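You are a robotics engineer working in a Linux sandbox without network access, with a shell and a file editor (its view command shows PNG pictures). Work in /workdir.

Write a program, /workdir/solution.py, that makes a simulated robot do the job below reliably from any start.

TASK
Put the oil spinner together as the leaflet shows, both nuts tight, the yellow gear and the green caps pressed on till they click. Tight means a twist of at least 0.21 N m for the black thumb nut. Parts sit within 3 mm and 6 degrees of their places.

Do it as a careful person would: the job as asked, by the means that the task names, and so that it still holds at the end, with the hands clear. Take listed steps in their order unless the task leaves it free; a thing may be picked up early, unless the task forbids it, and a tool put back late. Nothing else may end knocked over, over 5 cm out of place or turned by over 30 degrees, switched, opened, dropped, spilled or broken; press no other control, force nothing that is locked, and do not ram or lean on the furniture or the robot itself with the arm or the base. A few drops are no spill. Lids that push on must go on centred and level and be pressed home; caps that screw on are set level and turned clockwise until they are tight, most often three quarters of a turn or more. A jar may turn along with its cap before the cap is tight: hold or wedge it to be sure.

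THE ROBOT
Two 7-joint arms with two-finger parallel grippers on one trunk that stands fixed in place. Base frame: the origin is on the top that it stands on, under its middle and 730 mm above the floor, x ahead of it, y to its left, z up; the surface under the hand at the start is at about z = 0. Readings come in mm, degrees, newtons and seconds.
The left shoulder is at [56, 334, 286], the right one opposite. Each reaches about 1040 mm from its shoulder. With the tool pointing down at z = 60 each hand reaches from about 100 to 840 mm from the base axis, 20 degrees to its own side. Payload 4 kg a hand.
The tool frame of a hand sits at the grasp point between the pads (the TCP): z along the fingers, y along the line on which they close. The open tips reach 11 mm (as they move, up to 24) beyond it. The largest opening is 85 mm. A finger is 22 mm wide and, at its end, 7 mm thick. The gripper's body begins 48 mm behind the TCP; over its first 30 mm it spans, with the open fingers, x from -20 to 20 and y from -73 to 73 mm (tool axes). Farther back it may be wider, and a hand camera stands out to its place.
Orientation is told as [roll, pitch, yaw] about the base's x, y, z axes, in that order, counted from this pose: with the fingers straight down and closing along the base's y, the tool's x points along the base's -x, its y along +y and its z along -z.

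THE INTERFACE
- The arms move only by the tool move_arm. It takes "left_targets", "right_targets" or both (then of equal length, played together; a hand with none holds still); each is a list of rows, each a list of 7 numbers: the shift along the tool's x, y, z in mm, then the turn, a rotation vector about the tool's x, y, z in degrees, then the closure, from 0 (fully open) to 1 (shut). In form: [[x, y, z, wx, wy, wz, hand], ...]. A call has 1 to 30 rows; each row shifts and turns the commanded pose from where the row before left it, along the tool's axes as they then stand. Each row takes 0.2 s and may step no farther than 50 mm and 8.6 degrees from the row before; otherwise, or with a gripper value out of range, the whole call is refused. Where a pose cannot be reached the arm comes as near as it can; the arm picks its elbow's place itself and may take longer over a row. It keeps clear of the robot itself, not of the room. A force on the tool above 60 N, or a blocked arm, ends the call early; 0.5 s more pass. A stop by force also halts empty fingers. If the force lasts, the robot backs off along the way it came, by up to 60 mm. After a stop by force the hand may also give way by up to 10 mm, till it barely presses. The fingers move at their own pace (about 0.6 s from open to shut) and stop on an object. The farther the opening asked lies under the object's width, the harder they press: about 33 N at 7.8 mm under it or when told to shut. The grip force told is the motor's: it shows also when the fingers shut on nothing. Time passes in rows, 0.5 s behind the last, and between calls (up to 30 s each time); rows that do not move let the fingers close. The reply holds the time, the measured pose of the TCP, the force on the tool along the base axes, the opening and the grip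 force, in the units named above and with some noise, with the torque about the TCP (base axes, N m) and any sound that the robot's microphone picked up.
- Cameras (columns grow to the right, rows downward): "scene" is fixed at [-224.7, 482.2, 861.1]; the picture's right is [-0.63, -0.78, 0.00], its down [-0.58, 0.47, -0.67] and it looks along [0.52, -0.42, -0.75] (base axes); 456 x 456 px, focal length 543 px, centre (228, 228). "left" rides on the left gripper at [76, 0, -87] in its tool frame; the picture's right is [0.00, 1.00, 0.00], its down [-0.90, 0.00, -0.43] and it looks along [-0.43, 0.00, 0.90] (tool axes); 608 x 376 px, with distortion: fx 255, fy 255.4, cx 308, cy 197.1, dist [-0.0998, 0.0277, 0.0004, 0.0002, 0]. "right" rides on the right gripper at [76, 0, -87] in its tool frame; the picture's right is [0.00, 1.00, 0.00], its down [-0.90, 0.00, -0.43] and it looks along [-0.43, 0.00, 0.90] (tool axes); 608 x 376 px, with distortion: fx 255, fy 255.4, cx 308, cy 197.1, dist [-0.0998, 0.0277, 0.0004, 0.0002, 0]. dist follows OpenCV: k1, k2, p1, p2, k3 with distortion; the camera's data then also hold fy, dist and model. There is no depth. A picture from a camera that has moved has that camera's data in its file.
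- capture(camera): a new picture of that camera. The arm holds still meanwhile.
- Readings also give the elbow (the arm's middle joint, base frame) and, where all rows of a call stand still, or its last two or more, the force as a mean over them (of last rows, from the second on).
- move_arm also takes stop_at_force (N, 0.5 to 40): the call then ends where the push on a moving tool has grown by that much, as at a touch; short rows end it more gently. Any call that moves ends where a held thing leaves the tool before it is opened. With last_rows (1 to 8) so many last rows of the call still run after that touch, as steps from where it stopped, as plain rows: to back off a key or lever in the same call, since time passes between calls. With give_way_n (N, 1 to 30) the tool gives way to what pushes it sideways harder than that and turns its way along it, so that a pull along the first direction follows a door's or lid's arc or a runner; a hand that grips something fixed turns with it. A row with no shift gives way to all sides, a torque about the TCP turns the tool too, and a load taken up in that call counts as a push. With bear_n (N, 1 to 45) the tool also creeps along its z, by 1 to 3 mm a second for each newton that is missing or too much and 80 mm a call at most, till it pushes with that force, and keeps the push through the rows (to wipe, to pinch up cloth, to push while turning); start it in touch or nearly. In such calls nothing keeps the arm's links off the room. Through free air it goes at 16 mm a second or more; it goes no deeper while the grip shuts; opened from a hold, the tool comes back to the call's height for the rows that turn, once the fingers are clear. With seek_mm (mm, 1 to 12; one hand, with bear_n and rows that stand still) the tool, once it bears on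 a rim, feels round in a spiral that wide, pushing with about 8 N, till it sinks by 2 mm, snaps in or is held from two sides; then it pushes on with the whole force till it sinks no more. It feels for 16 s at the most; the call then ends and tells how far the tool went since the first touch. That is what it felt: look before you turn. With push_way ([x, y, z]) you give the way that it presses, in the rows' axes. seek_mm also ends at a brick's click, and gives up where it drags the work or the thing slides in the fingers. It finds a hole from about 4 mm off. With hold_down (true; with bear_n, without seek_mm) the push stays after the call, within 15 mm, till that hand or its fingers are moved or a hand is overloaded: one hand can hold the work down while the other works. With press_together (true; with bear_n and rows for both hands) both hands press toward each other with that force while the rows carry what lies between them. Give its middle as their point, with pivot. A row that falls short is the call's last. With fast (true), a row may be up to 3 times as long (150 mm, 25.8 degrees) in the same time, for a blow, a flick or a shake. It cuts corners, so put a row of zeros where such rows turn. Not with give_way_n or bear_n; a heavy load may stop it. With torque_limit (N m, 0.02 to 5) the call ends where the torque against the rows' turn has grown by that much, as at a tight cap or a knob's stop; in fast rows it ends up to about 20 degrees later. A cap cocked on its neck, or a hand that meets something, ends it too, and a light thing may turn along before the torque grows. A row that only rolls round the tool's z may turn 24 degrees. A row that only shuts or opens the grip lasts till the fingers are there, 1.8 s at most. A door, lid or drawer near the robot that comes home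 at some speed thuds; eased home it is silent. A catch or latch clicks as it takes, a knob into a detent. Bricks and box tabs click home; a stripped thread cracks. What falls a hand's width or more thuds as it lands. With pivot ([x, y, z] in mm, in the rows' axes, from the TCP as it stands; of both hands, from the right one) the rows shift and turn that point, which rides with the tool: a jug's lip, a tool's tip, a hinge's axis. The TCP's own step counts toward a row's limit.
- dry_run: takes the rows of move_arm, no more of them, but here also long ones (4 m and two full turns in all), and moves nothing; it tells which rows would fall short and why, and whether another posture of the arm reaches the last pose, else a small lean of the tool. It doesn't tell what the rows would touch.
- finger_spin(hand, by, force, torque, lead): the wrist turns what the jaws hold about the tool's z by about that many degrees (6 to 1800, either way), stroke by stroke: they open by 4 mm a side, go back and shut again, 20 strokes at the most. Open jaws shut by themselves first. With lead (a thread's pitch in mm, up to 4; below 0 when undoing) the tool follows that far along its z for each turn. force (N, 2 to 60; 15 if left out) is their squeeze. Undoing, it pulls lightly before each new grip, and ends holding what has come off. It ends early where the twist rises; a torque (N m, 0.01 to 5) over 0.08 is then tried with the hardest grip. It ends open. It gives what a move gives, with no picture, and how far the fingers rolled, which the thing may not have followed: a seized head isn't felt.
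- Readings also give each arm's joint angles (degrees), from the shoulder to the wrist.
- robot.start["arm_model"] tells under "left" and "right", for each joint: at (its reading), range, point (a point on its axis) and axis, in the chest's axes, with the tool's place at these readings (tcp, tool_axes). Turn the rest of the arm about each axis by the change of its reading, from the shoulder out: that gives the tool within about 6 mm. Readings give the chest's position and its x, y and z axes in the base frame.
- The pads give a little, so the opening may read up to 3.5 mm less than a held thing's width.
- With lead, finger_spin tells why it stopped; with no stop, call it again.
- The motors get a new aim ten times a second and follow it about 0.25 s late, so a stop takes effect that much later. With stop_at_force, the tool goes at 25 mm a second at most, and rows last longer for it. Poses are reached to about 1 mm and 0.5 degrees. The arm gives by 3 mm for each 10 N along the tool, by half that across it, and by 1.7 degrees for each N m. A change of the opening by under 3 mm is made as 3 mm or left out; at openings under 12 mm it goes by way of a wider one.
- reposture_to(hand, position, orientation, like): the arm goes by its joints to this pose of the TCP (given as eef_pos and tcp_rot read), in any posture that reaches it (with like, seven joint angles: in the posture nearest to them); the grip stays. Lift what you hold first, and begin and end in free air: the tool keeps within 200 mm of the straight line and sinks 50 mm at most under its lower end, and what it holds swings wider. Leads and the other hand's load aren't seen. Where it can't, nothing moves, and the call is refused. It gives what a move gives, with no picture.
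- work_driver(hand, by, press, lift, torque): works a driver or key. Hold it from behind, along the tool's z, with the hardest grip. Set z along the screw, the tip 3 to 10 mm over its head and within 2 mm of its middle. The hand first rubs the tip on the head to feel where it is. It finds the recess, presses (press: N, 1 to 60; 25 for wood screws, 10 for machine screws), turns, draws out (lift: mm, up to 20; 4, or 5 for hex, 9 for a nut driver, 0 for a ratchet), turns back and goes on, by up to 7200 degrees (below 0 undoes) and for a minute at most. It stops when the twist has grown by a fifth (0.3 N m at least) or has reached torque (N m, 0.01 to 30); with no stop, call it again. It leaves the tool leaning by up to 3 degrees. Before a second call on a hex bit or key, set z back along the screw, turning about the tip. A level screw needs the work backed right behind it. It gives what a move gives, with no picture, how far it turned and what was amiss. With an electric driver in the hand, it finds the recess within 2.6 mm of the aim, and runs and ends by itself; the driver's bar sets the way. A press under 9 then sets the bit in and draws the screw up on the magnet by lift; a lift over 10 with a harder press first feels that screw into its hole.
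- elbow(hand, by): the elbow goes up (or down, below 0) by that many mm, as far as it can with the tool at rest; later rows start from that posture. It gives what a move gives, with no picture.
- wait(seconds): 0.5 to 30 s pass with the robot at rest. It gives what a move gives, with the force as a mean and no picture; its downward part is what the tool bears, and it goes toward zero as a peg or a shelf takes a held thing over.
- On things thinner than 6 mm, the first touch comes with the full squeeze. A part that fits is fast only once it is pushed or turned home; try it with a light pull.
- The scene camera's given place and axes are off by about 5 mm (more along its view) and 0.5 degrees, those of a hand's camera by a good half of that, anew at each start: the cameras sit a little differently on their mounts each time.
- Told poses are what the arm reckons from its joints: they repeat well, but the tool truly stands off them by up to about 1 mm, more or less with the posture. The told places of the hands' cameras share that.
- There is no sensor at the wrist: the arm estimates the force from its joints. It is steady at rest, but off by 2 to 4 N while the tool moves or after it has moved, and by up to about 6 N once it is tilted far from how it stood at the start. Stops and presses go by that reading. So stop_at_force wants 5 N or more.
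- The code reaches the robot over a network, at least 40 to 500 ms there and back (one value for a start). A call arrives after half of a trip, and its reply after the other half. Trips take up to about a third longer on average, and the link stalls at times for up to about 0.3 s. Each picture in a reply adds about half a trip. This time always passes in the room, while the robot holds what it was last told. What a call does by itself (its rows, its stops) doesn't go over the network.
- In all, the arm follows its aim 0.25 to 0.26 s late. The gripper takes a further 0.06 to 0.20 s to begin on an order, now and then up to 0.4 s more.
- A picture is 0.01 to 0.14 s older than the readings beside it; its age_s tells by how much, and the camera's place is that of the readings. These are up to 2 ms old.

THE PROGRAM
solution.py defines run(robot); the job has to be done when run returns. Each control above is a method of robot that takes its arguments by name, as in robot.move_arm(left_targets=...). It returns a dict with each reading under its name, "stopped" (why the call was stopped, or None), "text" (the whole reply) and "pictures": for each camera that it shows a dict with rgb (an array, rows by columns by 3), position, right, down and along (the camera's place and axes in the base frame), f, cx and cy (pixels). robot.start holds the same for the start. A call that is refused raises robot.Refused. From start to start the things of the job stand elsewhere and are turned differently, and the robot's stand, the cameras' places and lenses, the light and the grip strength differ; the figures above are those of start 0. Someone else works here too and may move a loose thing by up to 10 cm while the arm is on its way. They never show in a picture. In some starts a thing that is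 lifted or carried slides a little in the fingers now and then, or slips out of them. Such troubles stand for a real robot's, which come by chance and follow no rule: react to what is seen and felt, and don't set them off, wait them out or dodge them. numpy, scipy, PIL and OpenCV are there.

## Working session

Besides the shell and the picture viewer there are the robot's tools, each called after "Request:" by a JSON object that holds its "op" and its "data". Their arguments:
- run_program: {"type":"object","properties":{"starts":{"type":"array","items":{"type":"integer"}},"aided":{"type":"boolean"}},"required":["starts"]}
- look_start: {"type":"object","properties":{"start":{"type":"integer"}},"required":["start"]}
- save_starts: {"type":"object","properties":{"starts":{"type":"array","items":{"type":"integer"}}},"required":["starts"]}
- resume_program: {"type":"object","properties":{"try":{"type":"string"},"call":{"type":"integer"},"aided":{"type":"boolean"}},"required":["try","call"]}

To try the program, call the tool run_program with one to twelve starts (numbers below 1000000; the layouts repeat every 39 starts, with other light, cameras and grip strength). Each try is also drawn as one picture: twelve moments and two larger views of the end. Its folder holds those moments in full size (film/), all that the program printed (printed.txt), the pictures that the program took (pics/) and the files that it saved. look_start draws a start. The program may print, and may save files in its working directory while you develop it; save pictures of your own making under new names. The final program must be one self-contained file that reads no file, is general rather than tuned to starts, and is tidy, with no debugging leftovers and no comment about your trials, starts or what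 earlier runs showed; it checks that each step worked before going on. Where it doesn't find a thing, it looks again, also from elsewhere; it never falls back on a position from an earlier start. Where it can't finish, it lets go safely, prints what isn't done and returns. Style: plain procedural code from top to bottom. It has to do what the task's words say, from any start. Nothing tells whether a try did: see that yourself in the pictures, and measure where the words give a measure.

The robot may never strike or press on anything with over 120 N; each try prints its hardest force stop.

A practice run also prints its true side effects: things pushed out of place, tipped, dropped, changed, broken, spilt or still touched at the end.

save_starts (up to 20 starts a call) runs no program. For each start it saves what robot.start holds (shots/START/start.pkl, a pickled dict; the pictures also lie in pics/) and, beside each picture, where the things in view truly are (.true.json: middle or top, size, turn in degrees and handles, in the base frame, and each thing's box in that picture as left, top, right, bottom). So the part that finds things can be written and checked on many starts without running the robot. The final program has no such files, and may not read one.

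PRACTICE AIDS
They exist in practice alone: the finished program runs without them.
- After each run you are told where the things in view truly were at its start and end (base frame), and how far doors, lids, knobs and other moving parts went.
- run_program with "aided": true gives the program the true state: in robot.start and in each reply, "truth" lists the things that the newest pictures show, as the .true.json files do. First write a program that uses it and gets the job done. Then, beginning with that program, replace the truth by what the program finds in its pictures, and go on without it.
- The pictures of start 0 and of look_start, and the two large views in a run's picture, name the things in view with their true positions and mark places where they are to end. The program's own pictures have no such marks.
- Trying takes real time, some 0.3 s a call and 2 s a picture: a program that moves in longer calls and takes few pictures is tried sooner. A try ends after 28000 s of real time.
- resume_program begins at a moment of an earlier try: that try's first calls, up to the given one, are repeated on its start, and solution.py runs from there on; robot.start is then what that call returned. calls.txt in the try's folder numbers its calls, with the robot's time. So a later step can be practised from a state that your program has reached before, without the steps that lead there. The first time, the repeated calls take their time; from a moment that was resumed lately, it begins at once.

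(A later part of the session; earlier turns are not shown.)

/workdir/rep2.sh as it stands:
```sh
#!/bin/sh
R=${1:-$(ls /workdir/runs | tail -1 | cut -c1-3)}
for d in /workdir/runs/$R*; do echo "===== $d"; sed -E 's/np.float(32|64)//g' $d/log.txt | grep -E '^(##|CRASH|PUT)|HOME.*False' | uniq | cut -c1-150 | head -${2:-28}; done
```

```bash
cd /workdir && ./rep2.sh "" 26 | grep -v "^PUT.*lean 0" | cut -c1-135
```

```text
===== /workdir/runs/040_start215
## steel tub: FORCED DROP tub at [285.  47. 137.], 23 from its seat
   HOME tub False 0.0 [((0.13), [0.4, 0.6, -0.4]), ((0.13), [0.8, 0.5, 4.7]), ((0.13), [0.4, 1.3, 13.2])] col 0.32 [([236.0, 30.0], -11
## LIES tub 3 lean 90 sup 0.27 ev -34 col -1.00 [414.0, 297.0, 74.0] [([236.0, 30.0], -11.0, 117.0, 32)]
## LIES tub 3 lean 90 sup 0.21 ev -45 col -1.00 [424.0, -195.0, 71.0] [([236.0, 30.0], -11.0, 117.0, 32)]
## LIES tub 3 lean 87 sup 0.47 ev 11 col -1.00 [417.0, -210.0, 79.0] [([236.0, 30.0], -11.0, 117.0, 32)]
## steel tub: the steel tub is not where it was
## steel tub: the right hand did not arrive (out of reach)
## LIES tub 3 lean 90 sup 0.17 ev -80 col -1.00 [481.0, -322.0, 81.0] [([236.0, 30.0], -11.0, 117.0, 32)]
## LIES tub 3 lean 90 sup 0.19 ev -90 col -1.00 [637.0, -210.0, 70.0] [([236.0, 30.0], -11.0, 117.0, 32)]
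## LIES tub 2 lean 90 sup 0.30 ev -34 col -1.00 [620.0, -498.0, 71.0] [([236.0, 30.0], -11.0, 117.0, 32)]
## LIES tub 3 lean 90 sup 0.24 ev -40 col -1.00 [416.0, 345.0, 73.0] [([236.0, 30.0], -11.0, 117.0, 32)]
## LIES tub 3 lean 35 sup 0.21 ev -85 col -1.00 [424.0, -236.0, 51.0] [([236.0, 30.0], -11.0, 117.0, 32)]
## LIES tub 3 lean 90 sup 0.24 ev -55 col -1.00 [215.0, 46.0, 71.0] [([217.0, 42.0], -4.0, 111.0, 11)]
## LIES tub 3 lean 90 sup 0.33 ev -36 col -1.00 [616.0, -505.0, 70.0] [([217.0, 42.0], -4.0, 111.0, 11)]
## steel tub: the steel tub cannot be found
## LIES tub 3 lean 90 sup 0.17 ev -74 col -1.00 [513.0, -293.0, 81.0] [([217.0, 42.0], -4.0, 111.0, 11)]
## LIES tub 2 lean 90 sup 0.36 ev -19 col -1.00 [617.0, -553.0, 70.0] [([217.0, 42.0], -4.0, 111.0, 11)]
## LIES tub 3 lean 0 sup 0.36 ev -33 col -1.00 [212.0, 41.0, -0.0] [([217.0, 42.0], -4.0, 111.0, 11)]
## steel tub: the steel tub is not where it was
## LIES tub 3 lean 14 sup 0.48 ev 24 col -1.00 [224.0, 43.0, 15.0] [([217.0, 42.0], -4.0, 111.0, 11)]
## LIES tub 3 lean 0 sup 0.65 ev 108 col -1.00 [277.0, 303.0, 0.0] [([276.0, 302.0], 0.0, -124.0, 0)]
## sieve basket: FORCED DROP basket at [345.  94. 169.], 54 from its seat
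   HOME basket False 0.0 [((0.32), [-0.5, 0.2, 0.3]), ((0.34), [-0.8, -0.6, 5.7]), ((0.33), [-0.2, 0.4, 11.6])] col 0.92 [([344.0, 96.0
## LIES basket 3 lean 136 sup 0.16 ev -93 col -1.00 [421.0, -221.0, 85.0] [([344.0, 96.0], 98.0, 152.0, 0)]
===== /workdir/runs/040_start216
## LIES bridge 3 lean 0 sup 0.67 ev 185 col 0.93 [252.0, -60.0, 0.0] [([253.0, -60.0], 0.0, 121.0, 0)]
## steel tub: FORCED DROP tub at [265. 331. 170.], 49 from its seat
   HOME tub False 0.0 [((0.16), [-0.1, 0.2, -1.6]), ((0.15), [-0.5, -0.0, 6.1]), ((0.15), [-0.1, -0.3, 12.8])] col 0.28 [([324.0, 315.0
## LIES tub 3 lean 90 sup 0.30 ev -26 col -1.00 [330.0, 487.0, 74.0] [([324.0, 315.0], -3.0, 110.0, 32)]
## LIES tub 3 lean 90 sup 0.23 ev -44 col -1.00 [368.0, 315.0, 71.0] [([324.0, 316.0], -3.0, 111.0, 32)]
## LIES tub 3 lean 90 sup 0.25 ev -65 col -1.00 [517.0, 361.0, 70.0] [([324.0, 316.0], -3.0, 111.0, 32)]
## LIES tub 3 lean 90 sup 0.27 ev -32 col -1.00 [330.0, 460.0, 73.0] [([324.0, 316.0], -3.0, 111.0, 32)]
## LIES tub 3 lean 90 sup 0.24 ev -41 col -1.00 [420.0, -31.0, 80.0] [([324.0, 316.0], -3.0, 111.0, 32)]
## LIES tub 3 lean 90 sup 0.25 ev -65 col -1.00 [531.0, 393.0, 71.0] [([324.0, 316.0], -3.0, 111.0, 32)]
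## LIES tub 3 lean 90 sup 0.26 ev -35 col -1.00 [386.0, 326.0, 71.0] [([324.0, 316.0], -3.0, 111.0, 32)]
## steel tub: the steel tub cannot be found
   HOME tub False -0.0 [((0.16), [-0.2, 0.1, -1.1]), ((0.15), [-0.0, -0.3, 6.8]), ((0.15), [-0.3, 0.4, 12.0])] col 0.27 [([324.0, 316.0
## LIES tub 3 lean 90 sup 0.31 ev -24 col -1.00 [330.0, 487.0, 74.0] [([324.0, 316.0], -3.0, 111.0, 32)]
## LIES tub 3 lean 90 sup 0.25 ev -38 col -1.00 [369.0, 318.0, 71.0] [([324.0, 316.0], -3.0, 111.0, 32)]
## LIES tub 3 lean 90 sup 0.30 ev -63 col -1.00 [475.0, 359.0, 71.0] [([324.0, 316.0], -3.0, 111.0, 32)]
## LIES tub 3 lean 90 sup 0.28 ev -32 col -1.00 [330.0, 495.0, 74.0] [([324.0, 316.0], -3.0, 111.0, 32)]
## LIES tub 3 lean 90 sup 0.25 ev -37 col -1.00 [410.0, -131.0, 81.0] [([324.0, 316.0], -3.0, 111.0, 32)]
## LIES tub 3 lean 90 sup 0.35 ev -44 col -1.00 [539.0, -266.0, 71.0] [([324.0, 316.0], -3.0, 111.0, 32)]
## LIES tub 3 lean 90 sup 0.25 ev -66 col -1.00 [517.0, 392.0, 70.0] [([324.0, 316.0], -3.0, 111.0, 32)]
## steel tub: the steel tub cannot be found
   HOME tub False 0.0 [((0.15), [-0.4, -0.3, -1.0]), ((0.14), [0.0, -0.0, 6.9]), ((0.15), [-0.1, 0.4, 12.0])] col 0.23 [([324.0, 316.0]
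## LIES tub 3 lean 90 sup 0.31 ev -32 col -1.00 [312.0, 452.0, 73.0] [([324.0, 316.0], -3.0, 111.0, 32)]
## LIES tub 3 lean 90 sup 0.22 ev -45 col -1.00 [357.0, 342.0, 70.0] [([324.0, 316.0], -3.0, 111.0, 32)]
## LIES tub 3 lean 90 sup 0.30 ev -28 col -1.00 [330.0, 497.0, 74.0] [([324.0, 316.0], -3.0, 111.0, 32)]
## LIES tub 3 lean 90 sup 0.23 ev -41 col -1.00 [409.0, -123.0, 81.0] [([324.0, 316.0], -3.0, 111.0, 32)]
===== /workdir/runs/040_start217
## steel tub: FORCED DROP tub at [293. 316. 171.], 78 from its seat
## LIES tub 3 lean 0 sup 0.63 ev 100 col -1.00 [179.0, 591.0, 0.0] [([179.0, 591.0], 0.0, 41.0, 0)]
## sieve basket: FORCED DROP basket at [367. 255. 113.], 67 from its seat
## LIES basket 3 lean 0 sup 0.58 ev 85 col -1.00 [419.0, 421.0, 0.0] [([420.0, 421.0], 0.0, -151.0, 0)]
## lid: FORCED DROP lid at [341. 206. 165.], 51 from its seat
   HOME lid False 0.0 [((0.55), [1.5, -0.2, -6.9]), ((0.39), [-0.1, 2.1, 0.8]), ((0.24), [-0.3, -0.2, 11.0])] col 0.41 [([395.0, 189.0]
## LIES lid 3 lean 36 sup 0.43 ev -1 col -1.00 [290.0, 242.0, 95.0] [([395.0, 189.0], -16.0, 21.0, 50)]
## lid: the lid is not where it was
   HOME lid False 95.4 [((0.58), [1.1, -0.1, -7.1]), ((0.35), [-0.2, 1.9, 1.0]), ((0.25), [-0.7, -0.4, 12.3])] col 0.32 [([395.0, 189.0
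## LIES lid 3 lean 35 sup 0.42 ev -4 col -1.00 [288.0, 239.0, 94.0] [([395.0, 189.0], -16.0, 21.0, 50)]
## lid: the lid is not where it was
   HOME lid False 94.1 [((0.55), [0.1, -0.5, -7.7]), ((0.38), [-0.1, 2.2, 0.8]), ((0.26), [-0.7, -0.6, 12.6])] col 0.40 [([395.0, 189.0
## LIES lid 3 lean 0 sup 0.25 ev -95 col -1.00 [607.0, 398.0, 0.0] [([395.0, 189.0], -16.0, 21.0, 50)]
## LIES lid 3 lean 0 sup 0.25 ev -93 col -1.00 [600.0, 364.0, 0.0] [([395.0, 189.0], -16.0, 21.0, 50)]
## LIES lid 3 lean 0 sup 0.37 ev -18 col -1.00 [330.0, 230.0, 53.0] [([395.0, 189.0], -16.0, 21.0, 50)]
## lid: no hand can take the lid
## Not put on: lid, gear bridge, thumb nut, thumb nut, yellow gear, white gear, crank wheel, green cap, green cap
===== /workdir/runs/040_start218
## steel tub: FORCED DROP tub at [264. 296. 170.], 60 from its seat
   HOME tub False 0.0 [((0.12), [-0.1, -0.1, -1.3]), ((0.11), [-0.0, 0.1, 6.0]), ((0.11), [-0.6, 1.4, 13.5])] col 0.07 [([438.0, 492.0]
## LIES tub 3 lean 90 sup 0.23 ev -42 col -1.00 [480.0, 510.0, 71.0] [([438.0, 492.0], -11.0, -86.0, 24)]
## LIES tub 3 lean 90 sup 0.15 ev -59 col -1.00 [338.0, 512.0, 73.0] [([438.0, 492.0], -11.0, -86.0, 24)]
## LIES tub 3 lean 90 sup 0.27 ev -87 col -1.00 [493.0, 338.0, 72.0] [([438.0, 492.0], -11.0, -86.0, 24)]
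## LIES tub 3 lean 90 sup 0.23 ev -43 col -1.00 [428.0, 490.0, 71.0] [([437.0, 490.0], -10.0, -91.0, 24)]
## LIES tub 3 lean 90 sup 0.17 ev -90 col -1.00 [463.0, -77.0, 81.0] [([437.0, 490.0], -10.0, -91.0, 24)]
## LIES tub 3 lean 90 sup 0.19 ev -54 col -1.00 [333.0, 488.0, 74.0] [([437.0, 490.0], -10.0, -91.0, 24)]
## LIES tub 3 lean 90 sup 0.34 ev -47 col -1.00 [489.0, -467.0, 71.0] [([437.0, 490.0], -10.0, -91.0, 24)]
## steel tub: the steel tub cannot be found
   HOME tub False 0.0 [((0.12), [-0.3, 0.2, -0.9]), ((0.11), [-0.2, 0.4, 6.2]), ((0.1), [-0.4, 1.0, 13.9])] col 0.07 [([437.0, 490.0], 
## LIES tub 3 lean 90 sup 0.20 ev -55 col -1.00 [490.0, 474.0, 71.0] [([442.0, 488.0], -8.0, -92.0, 23)]
## LIES tub 3 lean 90 sup 0.17 ev -54 col -1.00 [338.0, 504.0, 73.0] [([442.0, 488.0], -8.0, -92.0, 23)]
## LIES tub 3 lean 90 sup 0.27 ev -88 col -1.00 [493.0, 339.0, 71.0] [([442.0, 488.0], -8.0, -92.0, 23)]
## LIES tub 3 lean 19 sup 0.47 ev 28 col -1.00 [434.0, 495.0, 22.0] [([442.0, 488.0], -8.0, -92.0, 23)]
## LIES tub 3 lean 90 sup 0.22 ev -57 col -1.00 [308.0, 528.0, 74.0] [([442.0, 488.0], -8.0, -92.0, 23)]
## LIES tub 3 lean 90 sup 0.17 ev -56 col -1.00 [478.0, -101.0, 80.0] [([442.0, 488.0], -8.0, -92.0, 23)]
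## LIES tub 3 lean 90 sup 0.43 ev 1 col -1.00 [564.0, -287.0, 70.0] [([442.0, 488.0], -8.0, -92.0, 23)]
## steel tub: the steel tub cannot be found
   HOME tub False 0.0 [((0.12), [-0.3, 0.2, -1.1]), ((0.11), [-0.3, -0.3, 6.2]), ((0.11), [-0.5, 1.5, 13.4])] col 0.06 [([442.0, 488.0]
## LIES tub 3 lean 90 sup 0.23 ev -62 col -1.00 [298.0, 514.0, 74.0] [([442.0, 488.0], -8.0, -92.0, 23)]
## LIES tub 3 lean 90 sup 0.23 ev -49 col -1.00 [431.0, 487.0, 71.0] [([442.0, 488.0], -8.0, -92.0, 23)]
## LIES tub 3 lean 90 sup 0.14 ev -64 col -1.00 [463.0, -33.0, 81.0] [([442.0, 488.0], -8.0, -92.0, 23)]
## LIES tub 3 lean 90 sup 0.17 ev -55 col -1.00 [352.0, 522.0, 74.0] [([442.0, 488.0], -8.0, -92.0, 23)]
## LIES tub 3 lean 90 sup 0.37 ev -32 col -1.00 [534.0, -311.0, 69.0] [([442.0, 488.0], -8.0, -92.0, 23)]
===== /workdir/runs/040_start219
## steel tub: FORCED DROP tub at [352. 272. 172.], 68 from its seat
   HOME tub False 0.0 [((0.11), [-0.5, 0.0, -1.9]), ((0.11), [0.0, 0.0, 6.1]), ((0.11), [0.0, 0.7, 11.5])] col 0.04 [([379.0, 290.0], -
## LIES tub 3 lean 12 sup 0.50 ev 32 col -1.00 [373.0, 291.0, 12.0] [([379.0, 290.0], -5.0, -133.0, 9)]
## LIES tub 3 lean 0 sup 0.65 ev 110 col -1.00 [302.0, 494.0, 0.0] [([303.0, 495.0], 0.0, -80.0, 0)]
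## sieve basket: FORCED DROP basket at [344. 264. 138.], 58 from its seat
   HOME basket False 0.0 [((0.3), [0.5, -0.4, -1.0]), ((0.3), [0.1, -0.4, 5.4]), ((0.3), [-0.3, 0.2, 12.7])] col 0.90 [([343.0, 263.0],
## LIES basket 3 lean 90 sup 0.27 ev -67 col -1.00 [510.0, 71.0, 56.0] [([343.0, 263.0], 98.0, 34.0, 0)]
## LIES basket 3 lean 90 sup 0.27 ev -63 col -1.00 [539.0, 412.0, 55.0] [([343.0, 263.0], 98.0, 34.0, 0)]
## LIES basket 3 lean 90 sup 0.25 ev -71 col -1.00 [598.0, -331.0, 55.0] [([343.0, 263.0], 98.0, 34.0, 0)]
## LIES basket 3 lean 136 sup 0.24 ev -58 col -1.00 [538.0, 62.0, 75.0] [([343.0, 263.0], 98.0, 34.0, 0)]
## LIES basket 3 lean 136 sup 0.17 ev -94 col -1.00 [494.0, -51.0, 85.0] [([343.0, 263.0], 98.0, 34.0, 0)]
## sieve basket: the sieve basket cannot be found
   HOME basket False 0.0 [((0.3), [0.5, -0.2, -2.1]), ((0.28), [0.1, -0.4, 5.4]), ((0.3), [-0.1, -0.2, 12.1])] col 0.91 [([343.0, 263.0
## LIES basket 3 lean 136 sup 0.16 ev -99 col -1.00 [476.0, -75.0, 86.0] [([343.0, 263.0], 98.0, 34.0, 0)]
## LIES basket 3 lean 90 sup 0.26 ev -60 col -1.00 [535.0, 403.0, 55.0] [([343.0, 263.0], 98.0, 34.0, 0)]
## LIES basket 2 lean 136 sup 0.17 ev -59 col -1.00 [643.0, -719.0, 75.0] [([343.0, 263.0], 98.0, 34.0, 0)]
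## LIES basket 3 lean 136 sup 0.22 ev -65 col -1.00 [578.0, -312.0, 75.0] [([343.0, 263.0], 98.0, 34.0, 0)]
## LIES basket 3 lean 136 sup 0.19 ev -86 col -1.00 [513.0, -44.0, 85.0] [([343.0, 263.0], 98.0, 34.0, 0)]
## sieve basket: the sieve basket cannot be found
   HOME basket False 0.0 [((0.31), [-0.8, 0.5, 0.6]), ((0.31), [0.0, -0.7, 5.0]), ((0.3), [-0.3, 0.1, 12.4])] col 0.90 [([343.0, 263.0]
## LIES basket 2 lean 136 sup 0.16 ev -59 col -1.00 [646.0, -715.0, 75.0] [([343.0, 263.0], 98.0, 34.0, 0)]
## LIES basket 3 lean 90 sup 0.27 ev -63 col -1.00 [540.0, 411.0, 55.0] [([343.0, 263.0], 98.0, 34.0, 0)]
## LIES basket 3 lean 136 sup 0.22 ev -68 col -1.00 [576.0, -332.0, 75.0] [([343.0, 263.0], 98.0, 34.0, 0)]
## LIES basket 3 lean 136 sup 0.18 ev -91 col -1.00 [492.0, -71.0, 86.0] [([343.0, 263.0], 98.0, 34.0, 0)]
===== /workdir/runs/040_start220
## steel tub: FORCED DROP tub at [191.  63. 170.], 57 from its seat
   HOME tub False 0.0 [((0.12), [0.2, 0.7, -0.6]), ((0.11), [-0.5, 0.3, 6.4]), ((0.13), [-0.0, -0.7, 14.5])] col 0.07 [([245.0, 52.0], 
## LIES tub 3 lean 13 sup 0.50 ev 28 col -1.00 [238.0, 54.0, 17.0] [([245.0, 52.0], -1.0, -94.0, 13)]
## LIES tub 3 lean 0 sup 0.64 ev 102 col -1.00 [610.0, -324.0, 0.0] [([610.0, -324.0], 0.0, -99.0, 0)]
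## sieve basket: FORCED DROP basket at [216.  21. 115.], 50 from its seat
## LIES basket 3 lean 0 sup 0.59 ev 92 col -1.00 [442.0, 253.0, 0.0] [([443.0, 254.0], 0.0, 130.0, 0)]
## lid: FORCED DROP lid at [183.   6. 167.], 16 from its seat
   HOME lid False 0.0 [((0.29), [1.1, -0.2, -7.0]), ((0.3), [3.0, -0.4, 0.9]), ((0.19), [1.5, 0.2, 10.4])] col 0.29 [([187.0, 6.0], 77.
## LIES lid 3 lean 0 sup 0.24 ev -94 col -1.00 [571.0, 174.0, 0.0] [([187.0, 6.0], 77.0, -32.0, 36)]
## lid: the right hand did not arrive (stopped in row 1 (right hand): the force on the tool passed its limit at 72 N (the readings are 
   HOME lid False 53.0 [((0.37), [0.7, -0.1, -6.4]), ((0.3), [0.3, -2.0, -1.3]), ((0.17), [0.2, -0.9, 12.0])] col 0.43 [([183.0, 9.0], 
## LIES lid 3 lean 0 sup 0.25 ev -91 col -1.00 [594.0, -139.0, 0.0] [([183.0, 9.0], 69.0, -38.0, 48)]
## lid: the left hand did not arrive (stopped in row 19 (left hand): the force on the tool passed its limit at 60 N (the readings are f
## gear bridge: FORCED DROP bridge at [181.  25. 170.], 15 from its seat
   HOME bridge False 0.0 [((0.22), [0.2, 0.7, -0.4]), ((0.21), [-0.1, -0.5, 2.9]), ((0.2), [-0.2, -0.7, 12.5])] col 0.05 [([315.0, 10.0
## LIES bridge 3 lean 0 sup 0.65 ev 181 col 0.75 [314.0, 10.0, -0.0] [([315.0, 10.0], 0.0, 85.0, 0)]
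## ALL DROPS DONE
```

```bash
cd /workdir; ls; wc -l src/*.py; ls runs | tail -20; cat mk.sh; cat ed.py
```

```text
__pycache__
ana.py
cam.py
col.py
d_common.py
dbg.py
det.py
dist.py
e1.py
ed.py
mk.sh
mont.py
off.py
pics
reg.py
rep.py
rep2.sh
runs
shots
sim.py
simall.sh
solution.py
src
src_old2
src_old3
src_old4
src_old5
st.py
start0
t1.py
t10.py
t11.py
t12.py
t13.py
t14.py
t15.py
t16.py
t17.py
t18.py
t2.py
t3.py
t4.py
t5.py
t6.py
t7.py
t8.py
t9.py
tab.py
tab2.py
tab3.py
truth.py
tune.py
v
vw.py
x1.py
x2.py
x3.py
x4.py
x5.py
x6.py
x7.py
x8.py
x_lib.py
  150 src/p0_head.py
  423 src/p1_arm.py
  258 src/p2_see.py
  315 src/p3_find.py
  204 src/p4_plan.py
  436 src/p5_hand.py
  118 src/p6_run.py
 1904 total
036_start38
037_start146
038_start203
038_start204
038_start205
038_start206
038_start207
038_start208
039_start209
039_start210
039_start211
039_start212
039_start213
039_start214
040_start215
040_start216
040_start217
040_start218
040_start219
040_start220
#!/bin/sh
cd /workdir && cat src/p*.py d_common.py $1 > solution.py && python3 -m py_compile solution.py
def sub(f,a,b,n=1):
    s=open(f).read(); assert s.count(a)>=1,(f,a); open(f,'w').write(s.replace(a,b) if n==0 else s.replace(a,b,n))
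def cut(f,a,b,new):
    s=open(f).read(); i=s.index(a); j=s.index(b,i) if b else len(s); open(f,'w').write(s[:i]+new+s[j:])
p0,p1,p2,p3,p4,p5,p6=['/workdir/src/'+x for x in('p0_head.py','p1_arm.py','p2_see.py','p3_find.py','p4_plan.py','p5_hand.py','p6_run.py')]
```

```bash
cd /workdir; cat src/p0_head.py src/p1*.py
```

```text
"""Puts the oil spinner together as its leaflet shows.

Lengths are in mm, angles in degrees, forces in N. A pose is a 4 x 4 matrix in the base frame.
A part's own frame has its origin in the middle of its underside.
"""
from functools import lru_cache, partial
from itertools import islice, product

import cv2
import numpy as np
from scipy.linalg import block_diag
from scipy.spatial.transform import Rotation

HANDS = ("left", "right")
UP = np.array([0.0, 0.0, 1.0])
TOOL_DOWN = np.diag([-1.0, 1.0, -1.0])

state = {}    # the robot, its last reading, and what is known of its arms and cameras
things = []   # the parts found so far: kind, pose, and the step that has put them on


class Trouble(Exception):
    """A step did not work as planned."""


# ---------------------------------------------------------------- the parts' shapes

def cylinder(r, z0, z1, x=0.0, bore=0.0, bevel=0.0, edges="top foot side"):
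    return dict(r=r, z0=z0, z1=z1, x=x, bore=bore, bevel=bevel, edges=edges.split())


def block(length, width, z0, z1, bevel=0.0):
    return dict(half=(length / 2, width / 2), z0=z0, z1=z1, x=0.0, bevel=bevel, edges=["top"])


def hole(r, z, x=0.0):
    return dict(r=r, z0=z, z1=z, x=x, bore=0.0, bevel=0.0, edges=["hole" if z else "mouth"])


POST_X, SPINDLE_X, WHITE_X, CRANK_X, HANDLE_X = 121.0, -29.0, 1.0, 51.0, 22.5

SHAPES = {
    "base": [block(277.5, 109.6, 0, 14, bevel=3.0),
             cylinder(9.9, 14, 122, -POST_X, edges="side"), cylinder(9.9, 14, 122, POST_X, edges="side"),
             cylinder(3.9, 122, 154, -POST_X, edges="side"), cylinder(3.9, 122, 154, POST_X, edges="side"),
             cylinder(10, 14, 40, SPINDLE_X, edges="side"), cylinder(3.9, 40, 68, SPINDLE_X, edges="side")],
    "pad": [cylinder(27.9, 0, 10, edges="top"), hole(10.8, 10)],
    "tub": [cylinder(70.5, 0, 74, bore=68.2, bevel=1.0, edges="top bore"), cylinder(68, 0, 3, edges="")],
    "bush": [cylinder(10.7, 0, 10, edges="top side"), hole(4.6, 10), hole(4.6, 0)],
    "basket": [cylinder(55.5, 0, 46, bore=53, bevel=1.0, edges="top"), cylinder(54, 0, 3, edges=""),
               cylinder(8, 3, 40, edges=""), cylinder(4, 40, 100, edges="")],
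    "lid": [cylinder(72, 0, 9.5, edges="top"), cylinder(15.8, 5, 26, edges="top side")],
    "bridge": [block(274, 32, 0, 12), hole(4.6, 12, -POST_X), hole(4.6, 12, POST_X), hole(4.6, 12, SPINDLE_X),
               hole(4.6, 0, -POST_X), hole(4.6, 0, POST_X), hole(4.6, 0, SPINDLE_X),
               cylinder(3.9, 12, 38, WHITE_X, edges="side"), cylinder(3.9, 12, 38, CRANK_X, edges="side")],
    "nut": [cylinder(13.8, 6, 16, edges="top"), cylinder(8, 0, 6, edges=""), hole(4.0, 16), hole(4.0, 0)],
    "yellow": [cylinder(12.4, 0, 11.5, edges="top"), cylinder(9, 11.5, 23, bevel=3.7, edges="top side"), hole(4, 0)],
    "white": [cylinder(18.8, 0, 12, edges="top"), hole(4.2, 12)],
    "crank": [cylinder(32.4, 0, 12, edges="top"), hole(4.1, 12), cylinder(6.8, 12, 46, HANDLE_X, bevel=2.8)],
    "cap": [cylinder(8, 0, 18, bevel=4.0), hole(4.2, 0)],
}
COUNT = {kind: 2 if kind in ("nut", "cap") else 1 for kind in SHAPES}
RESTS = dict(cap=(90, 180), yellow=(90, 110, 180), nut=(45, 90, 180), bush=(90,), white=(90,), crank=(90, 148),
             basket=(90, 136), tub=(90,), bridge=(90, 115, -90, -115))    # the leans at which a fallen part comes to rest
TURNED = ("base", "bridge", "crank")    # parts that are not round
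NAMES = dict(base="base", pad="red pad", tub="steel tub", bush="brass bush", basket="sieve basket", lid="lid",
             bridge="gear bridge", nut="thumb nut", yellow="yellow gear", white="white gear", crank="crank wheel",
             cap="green cap")

# The leaflet's steps: the part, what carries it and where along that, the height of its underside
# when it is home, and the height of the peg that it goes over.
STEPS = [dict(zip(("kind", "on", "x", "seat", "top"), row)) for row in (
    ("pad", "base", SPINDLE_X, 14, 68), ("tub", "base", SPINDLE_X, 24, 68), ("bush", "base", SPINDLE_X, 40, 68),
    ("basket", "base", SPINDLE_X, 50, 68), ("lid", "base", SPINDLE_X, 92, 150), ("bridge", "base", 0.0, 122, 154),
    ("nut", "base", -POST_X, 134, 154), ("nut", "base", POST_X, 134, 154), ("yellow", "bridge", SPINDLE_X, 135, 150),
    ("white", "bridge", WHITE_X, 134, 160), ("crank", "bridge", CRANK_X, 134, 160),
    ("cap", "bridge", WHITE_X, 147, 160), ("cap", "bridge", CRANK_X, 147, 160))]
NUT_PITCH, NUT_TWIST = 1.5, 0.38
PRESSED, PRESS = ("yellow", "cap"), 33.0


def the(kind):
    return next(thing for thing in things if thing["kind"] == kind)


def carrier(step):
    """The part whose peg a step uses; the base stands in for the bridge until that is on."""
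    return the(step["on"]) if the(step["on"])["step"] else the("base")


def seat_pose(step):
    pose = carrier(step)["pose"]
    return level_pose(*carry(pose, [step["x"], 0, 0])[:2], step["seat"], yaw_of(pose))


# ---------------------------------------------------------------- poses

def make_pose(position, rotation=np.eye(3)):
    pose = np.eye(4)
    pose[:3, :3], pose[:3, 3] = rotation, position
    return pose


def turn(axis, angle):
    return Rotation.from_euler(axis, angle, degrees=True).as_matrix()


def level_pose(x, y, z=0.0, yaw=0.0):
    return make_pose([x, y, z], turn("z", yaw))


def tool_axes(yaw, tilt=0.0):
    """The tool pointing down, turned by yaw, then leant by tilt about the line on which it closes."""
    return turn("z", yaw) @ TOOL_DOWN @ turn("y", tilt)


def yaw_of(pose):
    """The turn about the vertical, told by the y axis, or by the x axis if that one lies much more level."""
    if abs(pose[2, 1]) > abs(pose[2, 0]) + 0.5:
        return float(np.degrees(np.arctan2(pose[1, 0], pose[0, 0])))
    return float(np.degrees(np.arctan2(-pose[0, 1], pose[1, 1])))


def lean_of(pose):
    return float(np.degrees(np.arccos(np.clip(pose[2, 2], -1, 1))))


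def fallen(pose):
    return lean_of(pose) > 2.5


def wrap(angle):
    return (angle + 180.0) % 360.0 - 180.0


def shifted(pose, x=0.0, y=0.0, z=0.0):
    return level_pose(x, y, z) @ pose


def carry(pose, points):
    return np.asarray(points) @ pose[:3, :3].T + pose[:3, 3]


def unit(vectors):
    return vectors / (np.linalg.norm(vectors, axis=-1, keepdims=True) + 1e-12)


def apart(a, b):
    """The distance between two poses, seen from above."""
    return float(np.linalg.norm(a[:2, 3] - b[:2, 3]))


# ---------------------------------------------------------------- the arms and what is in their way

CELL, MAP_LOW, MAP_SIZE = 2.0, np.array([-300.0, -900.0]), (620, 1150)
WALL, TALLEST = 900.0, 270.0
MAST = [((0, 0, 0), (0, 0, 95), 62), ((-95, 0, 115), (40, 0, 115), 40),
        ((-11, 2, 126), (-54, 212, 610), 22), ((-54, 212, 610), (-54, 212, 790), 50)]
PARKED = [0.0, 0.0, 0.0, 30.0, 0.0, 62.0]


def read_arms():
    """Takes the shoulders, link lengths and joint senses from the robot's own model."""
    start = state["robot"].start
    for hand in HANDS:
        model = start["arm_model"][hand]
        point = np.array(model["point"] + [model["tcp"]]) + start["chest position"]
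        state[hand] = dict(
            shoulder=np.array([point[0, 0], point[0, 1], point[1, 2]]),
            links=[np.linalg.norm(point[b] - point[a]) for a, b in ((1, 3), (3, 5), (5, 7))],
            sense=np.sign(model["axis"][0][2]), opening=85.0, parked=False, mount=np.zeros(6), calibrated=False)


def other(hand):
    return HANDS[1 - HANDS.index(hand)]


def tool(hand):
    reading = state["reading"]
    return make_pose(reading[hand + "_eef_pos"], turn("xyz", reading[hand + "_tcp_rot"]) @ TOOL_DOWN)


def opening(hand):
    return state["reading"][hand + "_opening"]


def wrist_roll(hand):
    """The tool's yaw from the arm's swing as the last joint tells it: 180 in the middle of its range."""
    return 180 + state[hand]["sense"] * state["reading"][hand + "_joint angles"][6]


def finger_reach(width):
    """How far the finger tips reach beyond the TCP at an opening."""
    return 57.15 * np.cos(np.arcsin(width / 114.3 - 0.084)) - 32.0


def hand_blocks(width):
    """The hand as boxes (low corner, high corner) in the tool frame."""
    half, tip = width / 2, finger_reach(width)
    boxes = [((-20, -42, -100), (20, 42, -46)), ((-40, -40, -200), (40, 40, -96)), ((-56, -20, -120), (-38, 20, -80)),
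             ((40, -15, -120), (96, 15, -79)), ((36, -47, -170), (78, 47, -133))]
    for x, y0, y1, z0, z1 in ((11, half, half + 7.5, tip - 6, tip), (11, half, half + 14, tip - 40, tip - 6),
                              (19, half, half + 33, tip - 60, tip - 39),
                              (19, half, min(half + 46, 75), tip - 76, tip - 60),
                              (19, half, max(half + 33, 65), tip - 100, tip - 76)):
        boxes += [((-x, y0, z0), (x, y1, z1)), ((-x, -y1, z0), (x, -y0, z1))]
    return np.array(boxes, float)


def box_points(low, high, step=7.0):
    axes = [np.linspace(a, b, int(np.ceil((b - a) / step)) + 1) for a, b in zip(low, high)]
    points = np.stack(np.meshgrid(*axes), -1).reshape(-1, 3)
    return points[((points == low) | (points == high)).any(1)]


@lru_cache(None)
def hand_points(width):
    """Points on the hand and round the wrist, in the tool frame."""
    wrist = [turn("z", angle) @ [48, 0, z] for angle in range(0, 360, 30) for z in (-250, -310, -350)]
    return np.vstack([box_points(low, high, 7.0 if high[2] > -90 else 12.0) for low, high in hand_blocks(width)] + wrist)


@lru_cache(None)
def part_points(kind):
    """Points on a part's underside and top."""
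    points = []
    for solid in SHAPES[kind]:
        x, y = solid.get("half") or (solid["r"], solid["r"])
        grid = box_points((-x, -y, 0), (x, y, 0), 6.0)
        if "r" in solid:
            grid *= np.minimum(1, solid["r"] / (np.linalg.norm(grid, axis=1, keepdims=True) + 1e-9))
        points += [grid + [solid["x"], 0, solid["z0"]], grid + [solid["x"], 0, solid["z1"]]]
    return np.vstack(points)


def middle_of(kind, pose):
    return carry(pose, part_points(kind).mean(0))


def rest_pose(kind, place, yaw, lean):
    """A part that rests on a place, leant about its own y axis; the bridge falls over about its length."""
    axes = turn("z", yaw) @ turn("x" if kind == "bridge" and abs(lean) >= 40 else "y", lean)
    points = part_points(kind) @ axes.T
    return make_pose(place - np.append(points[:, :2].mean(0), points[:, 2].min()), axes)


def cells(points):
    index = np.round((np.asarray(points)[..., :2] - MAP_LOW) / CELL).astype(int)
    return np.clip(index[..., 0], 0, MAP_SIZE[0] - 1), np.clip(index[..., 1], 0, MAP_SIZE[1] - 1)


def disc(radius):
    n = int(round(radius / CELL))
    return cv2.getStructuringElement(cv2.MORPH_ELLIPSE, (2 * n + 1, 2 * n + 1))


def draw_part(heights, kind, pose):
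    """Raises a height map to a part's solids."""
    around = np.radians(np.arange(0, 360, 10))
    ring = np.stack([np.cos(around), np.sin(around), 0 * around], 1)
    for solid in SHAPES[kind]:
        if "half" in solid:
            outline = np.array([[1, 1, 0], [1, -1, 0], [-1, -1, 0], [-1, 1, 0]]) * [*solid["half"], 0]
        else:
            outline = ring * solid["r"]
        points = carry(pose, np.vstack([outline + [solid["x"], 0, z] for z in (solid["z0"], solid["z1"])]))
        corners = cv2.convexHull(np.stack(cells(points)[::-1], 1).astype(np.int32))
        mask = np.zeros(MAP_SIZE, np.uint8)
        if solid.get("bore") and pose[2, 2] > 0.99:
            cv2.polylines(mask, [corners], True, 1, 2)
        else:
            cv2.fillConvexPoly(mask, corners, 1)
        np.maximum(heights, points[:, 2].max(), out=heights, where=mask > 0)


def height_map(without=None, planned=0):
    """How high things stand over each cell of the table, with so many steps taken as done."""
    heights = state["clutter"].copy()
    for thing in things:
        if thing is not without:
            draw_part(heights, thing["kind"], thing["pose"])
    for step in STEPS[:planned]:
        draw_part(heights, step["kind"], seat_pose(step))
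    return heights


def postures(hand, poses):
    """Joint angles, elbows and wrists for tool poses, with the elbow straight above the arm's line."""
    arm = state[hand]
    upper, fore, last = arm["links"]
    wrist = poses[:, :3, 3] - last * poses[:, :3, 2]
    offset = wrist - arm["shoulder"]
    span = np.linalg.norm(offset, axis=1)
    swing = np.arctan2(offset[:, 1], offset[:, 0])
    bend = np.pi - np.arccos(np.clip((upper ** 2 + fore ** 2 - span ** 2) / (2 * upper * fore), -1, 1))
    lean = np.arccos(offset[:, 2] / span) - np.arccos(
        np.clip((upper ** 2 + span ** 2 - fore ** 2) / (2 * upper * span), -1, 1))
    forearm = Rotation.from_euler("ZY", np.stack([swing, lean + bend], 1)).as_matrix()
    rest = forearm.transpose(0, 2, 1) @ poses[:, :3, :3] @ np.diag([-1.0, -1.0, 1.0])
    twist = np.arctan(rest[:, 1, 2] / (rest[:, 0, 2] + 1e-9)) * (np.hypot(rest[:, 0, 2], rest[:, 1, 2]) > 0.03)
    rest = Rotation.from_euler("Z", -twist[:, None]).as_matrix() @ rest
    nod, roll = np.arctan2(rest[:, 0, 2], rest[:, 2, 2]), np.arctan2(rest[:, 1, 0], rest[:, 1, 1])
    sense = arm["sense"]
    joints = np.degrees(np.stack([sense * swing, lean, 0 * lean, bend, -sense * twist, nod, -sense * roll], 1))
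    elbow = arm["shoulder"] + upper * np.stack(
        [np.sin(lean) * np.cos(swing), np.sin(lean) * np.sin(swing), np.cos(lean)], 1)
    return joints, elbow, wrist


def gap_to_line(points, a, b):
    a, b = np.asarray(a, float), np.asarray(b, float)
    along = np.clip((points - a) @ (b - a) / ((b - a) @ (b - a)), 0, 1)
    return np.linalg.norm(points - a - along[..., None] * (b - a), axis=-1)


def reachable(hand, poses, points, slack=0.0):
    """Which tool poses the arm can take, with its links and the given tool points clear of the robot."""
    poses = np.asarray(poses)
    joints, elbow, wrist = postures(hand, poses)
    low = np.array([-150, -14, -1, 12, -50, -110, -162]) - slack * np.array([5, 6, 0, 3, 45, 4, 20])
    high = np.array([150, 110, 1, 142.5, 50, 110, 162]) + slack * np.array([5, 5, 0, 1.5, 45, 4, 20])
    good = ((joints >= low) & (joints <= high)).all(1)
    shoulder, far = state[hand]["shoulder"], state[other(hand)]["shoulder"]
    share = np.linspace(0, 1, 9)[:, None, None]
    links = np.concatenate([shoulder + share * (elbow - shoulder), elbow + share * (wrist - elbow),
                            wrist + 0.45 * share * (poses[:, :3, 3] - wrist)])
    held = points[::5] @ poses[:, :3, :3].transpose(0, 2, 1) + poses[:, None, :3, 3]
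    margin = 14 - 6 * slack
    for a, b, radius in MAST + [(far * [1, 1, 0], far + 440 * UP, 52)]:
        good &= gap_to_line(links, a, b).min(0) > radius + 46 + margin
        good &= gap_to_line(held, a, b).min(1) > radius + margin
    return good & (gap_to_line(held, shoulder * [1, 1, 0], shoulder).min(1) > 50 + margin)


def headroom(poses, points, heights):
    """For each pose, the least height of the tool points over a height map."""
    placed = points @ poses[:, :3, :3].transpose(0, 2, 1) + poses[:, None, :3, 3]
    return (placed[..., 2] - heights[cells(placed)]).min(1)


def margins(heights):
    """A height map widened by several margins, each with the price of coming that near; the narrowest is last."""
    return [(cv2.dilate(heights, disc(margin)), price) for margin, price in ((22, 1), (12, 2), (6, 5), (2, np.inf))]


def crowding(poses, points, room):
    """A cost for each pose: 0 with room all round, rising as things come near the points, infinite in touch."""
    cost, near = np.zeros(len(poses)), np.arange(len(poses))
    for heights, price in room:
        near = near[headroom(poses[near], points, heights) < 0.2]
        cost[near] += price
    return cost


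def round_shoulder(hand, pose):
    """A tool pose as the wrist's radius, swing and rise from the shoulder, and the tool's yaw from the swing and tilt."""
    offset = pose[:3, 3] - state[hand]["links"][2] * pose[:3, 2] - state[hand]["shoulder"]
    swing = np.degrees(np.arctan2(offset[1], offset[0]))
    tilt = np.degrees(np.arctan2(pose[2, 0], -pose[2, 2]))
    return np.array([np.hypot(*offset[:2]), swing, offset[2], (yaw_of(pose) - swing) % 360, tilt])


def plan_route(hand, start, goal, points, heights, rolled=180.0):
    """Tool poses from start to goal: up, round the shoulder just over what stands there, and down."""
    arm = state[hand]
    upper, fore, last = arm["links"]
    a, b = round_shoulder(hand, start), round_shoulder(hand, goal)
    a[3] = rolled + wrap(a[3] - rolled)
    length = np.hypot(b[0] - a[0], np.radians(b[1] - a[1]) * max(a[0], b[0]))
    count = int(max(length / 12, abs(b[3] - a[3] + b[1] - a[1]) / 4, abs(b[4] - a[4]) / 2, 2)) + 2
    share = np.linspace(0, 1, count)
    radius, swing, rise, yaw, tilt = (a + share[:, None] * (b - a)).T
    low = np.concatenate([rise[:1], np.full(count - 2, rise.min()), rise[-1:]])
    poses = np.array([make_pose([0, 0, 0], tool_axes(y + s, t)) for y, s, t in zip(yaw, swing, tilt)])
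    outward = np.stack([np.cos(np.radians(swing)), np.sin(np.radians(swing)), 0 * swing], 1)
    ramp = 14 * np.maximum(0, abs(np.arange(count)[:, None] - np.arange(count)) - 2)
    wide = np.maximum(heights, cv2.dilate(heights * (heights < WALL), disc(14)))
    best = None
    for least, bulge in product([low, rise] if state["held"] else [rise], (0, -90, 90, -200, 200, -330)):
        up, lack = least, np.zeros(count)
        for _ in range(5):
            up = np.minimum((up + lack - ramp).max(1), 420)
            far = np.sqrt((upper + fore - 5) ** 2 - up ** 2)
            out = np.clip(radius + bulge * np.minimum(1, 4 * np.minimum(share, 1 - share)), 150 + 0.27 * up, far)
            up = np.maximum(up, np.sqrt(np.maximum(256 ** 2 - out ** 2, 0)))
            poses[:, :3, 3] = arm["shoulder"] + last * poses[:, :3, 2] + out[:, None] * outward + up[:, None] * UP
            lack = np.maximum(0, 16 - headroom(poses, points, wide))
            if lack.max() < 3:
                break
        cost = up.mean() + 0.15 * abs(bulge)
        if lack.max() < 3 and (best is None or cost < best[0]) and reachable(hand, poses, points, 1.0).all():
            best = cost, list(poses.copy())
        if best and best[0] < least.mean() + 25:
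            break
    if best is None:
        return None
    first, final = (shifted(end, z=max(0, near[2, 3] - end[2, 3]) * (1.0 if apart(end, near) < 3 else 0.5))
                    for end, near in ((start, best[1][0]), (goal, best[1][-1])))
    return [first] + best[1] + [final, goal]


def ready_pose(hand, yaw, tilt=0.0):
    """High over the table in front of the shoulder, a little toward the robot's middle."""
    x, y, _ = state[hand]["shoulder"]
    return make_pose([x + 310, 0.85 * y, 320], tool_axes(yaw - np.sign(y) * 9, tilt))


def ready_for(hand, pose):
    """The ready pose with the wrist rolled and bent about as it is at another pose."""
    yaw, tilt = round_shoulder(hand, pose)[3:]
    return ready_pose(hand, np.clip(yaw, 40, 320), np.clip(tilt, -15, 15))


def gets_to(hand, pose, points, heights):
    return plan_route(hand, ready_for(hand, pose), pose, points, heights) is not None


def command(name, **arguments):
    """Calls the robot and keeps its reading."""
    try:
        reply = getattr(state["robot"], name)(**arguments)
    except state["robot"].Refused as refusal:
        raise Trouble(f"{name} was refused: {refusal}")
    if "left_eef_pos" in reply:
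        state["reading"] = reply
    state["heard"] += "".join(line for line in reply["text"].splitlines() if line.startswith("heard"))
    return reply


def send_rows(hand, rows, **options):
    closure = float(np.clip(1 - state[hand]["opening"] / 85.0, 0, 1))
    for first in range(0, len(rows), 30):
        targets = [[*map(float, row), closure] for row in rows[first:first + 30]]
        reply = command("move_arm", **{hand + "_targets": targets}, **options)
        if reply["stopped"] or "out of reach" in reply["text"]:
            break
    return reply


def rows_through(start, poses, step):
    """Rows that lead through the poses; short stretches that run on straight are joined."""
    def between(a, b):
        relative = np.linalg.inv(a) @ b
        return relative[:3, 3], Rotation.from_matrix(relative[:3, :3]).as_rotvec(degrees=True)

    rows, here, index = [], start, 0
    while index < len(poses):
        while index + 1 < len(poses):
            shift, spin = between(here, poses[index + 1])
            bend = gap_to_line(poses[index][:3, 3], here[:3, 3] + 1e-6, poses[index + 1][:3, 3])
            if np.linalg.norm(shift) > step or np.linalg.norm(spin) > 8.4 or bend > 1.5:
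                break
            index += 1
        shift, spin = between(here, poses[index])
        parts = int(np.ceil(max(np.linalg.norm(shift) / step, np.linalg.norm(spin) / 8.4, 1)))
        for part in range(parts):
            rows.append([*Rotation.from_rotvec(-spin * part / parts, degrees=True).apply(shift / parts), *spin / parts])
        here, index = poses[index], index + 1
    return rows


def raise_elbow(hand):
    """The arm swings its elbow out as the tool turns; this brings it back over the arm's line."""
    _, elbow, _ = postures(hand, tool(hand)[None])
    if np.linalg.norm(elbow[0] - state["reading"][hand + "_elbow"]) > 45:
        command("elbow", hand=hand, by=150)


def arrived(hand, pose):
    error = np.linalg.inv(tool(hand)) @ pose
    return np.linalg.norm(error[:3, 3]) < 5 and np.trace(error[:3, :3]) > 2.997


def follow(hand, poses, step=40.0):
    """Moves through free air, and checks that the tool has arrived."""
    while poses:
        turned = np.cumsum([abs(wrap(yaw_of(b) - yaw_of(a))) for a, b in zip([tool(hand)] + poses, poses)])
        count = max(1, int((turned < 90).sum()))
        stretch, poses = poses[:count], poses[count:]
        reply = send_rows(hand, rows_through(tool(hand), stretch, step))
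        if not reply["stopped"] and "out of reach" not in reply["text"] and not arrived(hand, stretch[-1]):
            reply = send_rows(hand, rows_through(tool(hand), stretch[-1:], step))
        if reply["stopped"] and "left the tool" not in reply["stopped"]:
            state["shunned"].append(tool(hand)[:3, 3])
        if reply["stopped"] or not arrived(hand, stretch[-1]):
            raise Trouble(f"the {hand} hand did not arrive ({reply['stopped'] or 'out of reach'})")
        if turned[count - 1] > 10:
            raise_elbow(hand)


def rise(hand, height, step=10.0):
    follow(hand, [shifted(tool(hand), z=height)], step)


def settle(hand, goal):
    """Corrects what is left over on the way to a pose; small errors only by half, as the joints stick."""
    for _ in range(4):
        here = tool(hand)
        error = goal[:3, 3] - here[:3, 3]
        spin = Rotation.from_matrix(goal[:3, :3] @ here[:3, :3].T).magnitude()
        if np.hypot(*error[:2]) < 0.4 and abs(error[2]) < 0.8 and spin < np.radians(0.15):
            break
        follow(hand, [make_pose(here[:3, 3] + error * (1.0 if np.linalg.norm(error) > 1.6 else 0.5), goal[:3, :3])])


def set_fingers(hand, width):
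    state[hand]["opening"] = float(np.clip(width, 0, 85))
    send_rows(hand, [[0] * 6])


def reposture(hand, pose, joints):
    angles = Rotation.from_matrix(pose[:3, :3] @ TOOL_DOWN).as_euler("xyz", degrees=True)
    reply = command("reposture_to", hand=hand, position=pose[:3, 3].tolist(), orientation=angles.tolist(),
                    like=[float(angle) for angle in joints])
    if reply["stopped"]:
        raise Trouble(f"the {hand} arm was stopped: {reply['stopped']}")


def park(hand):
    """Stands the arm upright, out of the other arm's way."""
    arm = state[hand]
    if arm["parked"]:
        return
    travel(hand, ready_pose(hand, np.clip(wrist_roll(hand), 40, 320)))
    roll = float(np.clip(state["reading"][hand + "_joint angles"][6], -150, 150))
    pose = make_pose(arm["shoulder"])
    for angle, length in zip(PARKED[1::2], arm["links"]):
        pose = pose @ make_pose([0, 0, 0], turn("y", angle)) @ make_pose([0, 0, length])
    reposture(hand, pose @ make_pose([0, 0, 0], turn("z", 180 - arm["sense"] * roll)), PARKED + [roll])
    arm["parked"] = True


def wake(hand, yaw=180.0):
    """Makes this arm the one that works; the other one is parked."""
    park(other(hand))
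    if state[hand]["parked"]:
        pose = ready_pose(hand, np.clip(yaw, 40, 320))
        reposture(hand, pose, postures(hand, pose[None])[0][0])
        state[hand]["parked"] = False


def load_points(hand):
    """The hand's points together with those of the part that it holds."""
    points = hand_points(round(max(opening(hand), state[hand]["opening"])))
    if state["held"]:
        points = np.vstack([points, carry(state["held"]["hold"]["in_hand"], part_points(state["held"]["kind"]))])
    return points


def unwind(hand):
    """Where the upper arm has stood upright, the joints at its ends are wound up against each other: sets them straight."""
    if abs(state["reading"][hand + "_joint angles"][2]) > 45:
        heights = height_map(state["held"])
        near = cv2.dilate(heights * (heights < WALL), disc(30))
        rise(hand, max(1, 50 - headroom(tool(hand)[None], load_points(hand), near)[0]), 25.0)
        reposture(hand, tool(hand), postures(hand, tool(hand)[None])[0][0])


def travel(hand, goal):
    """Takes the hand, with what it holds, to a pose over all that stands between; if need be by its ready place."""
    if state[hand]["parked"]:
        wake(hand, round_shoulder(hand, goal)[3])
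    unwind(hand)
    points, heights, start, rolled = load_points(hand), height_map(state["held"]), tool(hand), wrist_roll(hand)
    legs = [plan_route(hand, start, goal, points, heights, rolled)]
    if not all(legs):
        stops = [start, ready_pose(hand, np.clip(rolled, 40, 320), round_shoulder(hand, start)[4] / 2),
                 ready_for(hand, goal), goal]
        legs = [plan_route(hand, a, b, points, heights, rolled if a is start else 180) for a, b in zip(stops, stops[1:])]
        legs[0] = legs[0] or plan_route(hand, *stops[:2], points, np.minimum(heights, TALLEST), rolled)
    if not all(legs):
        raise Trouble(f"the {hand} hand has no way to {np.round(goal[:3, 3])}")
    follow(hand, sum(legs, []), 30.0 if state["held"] else 45.0)
```

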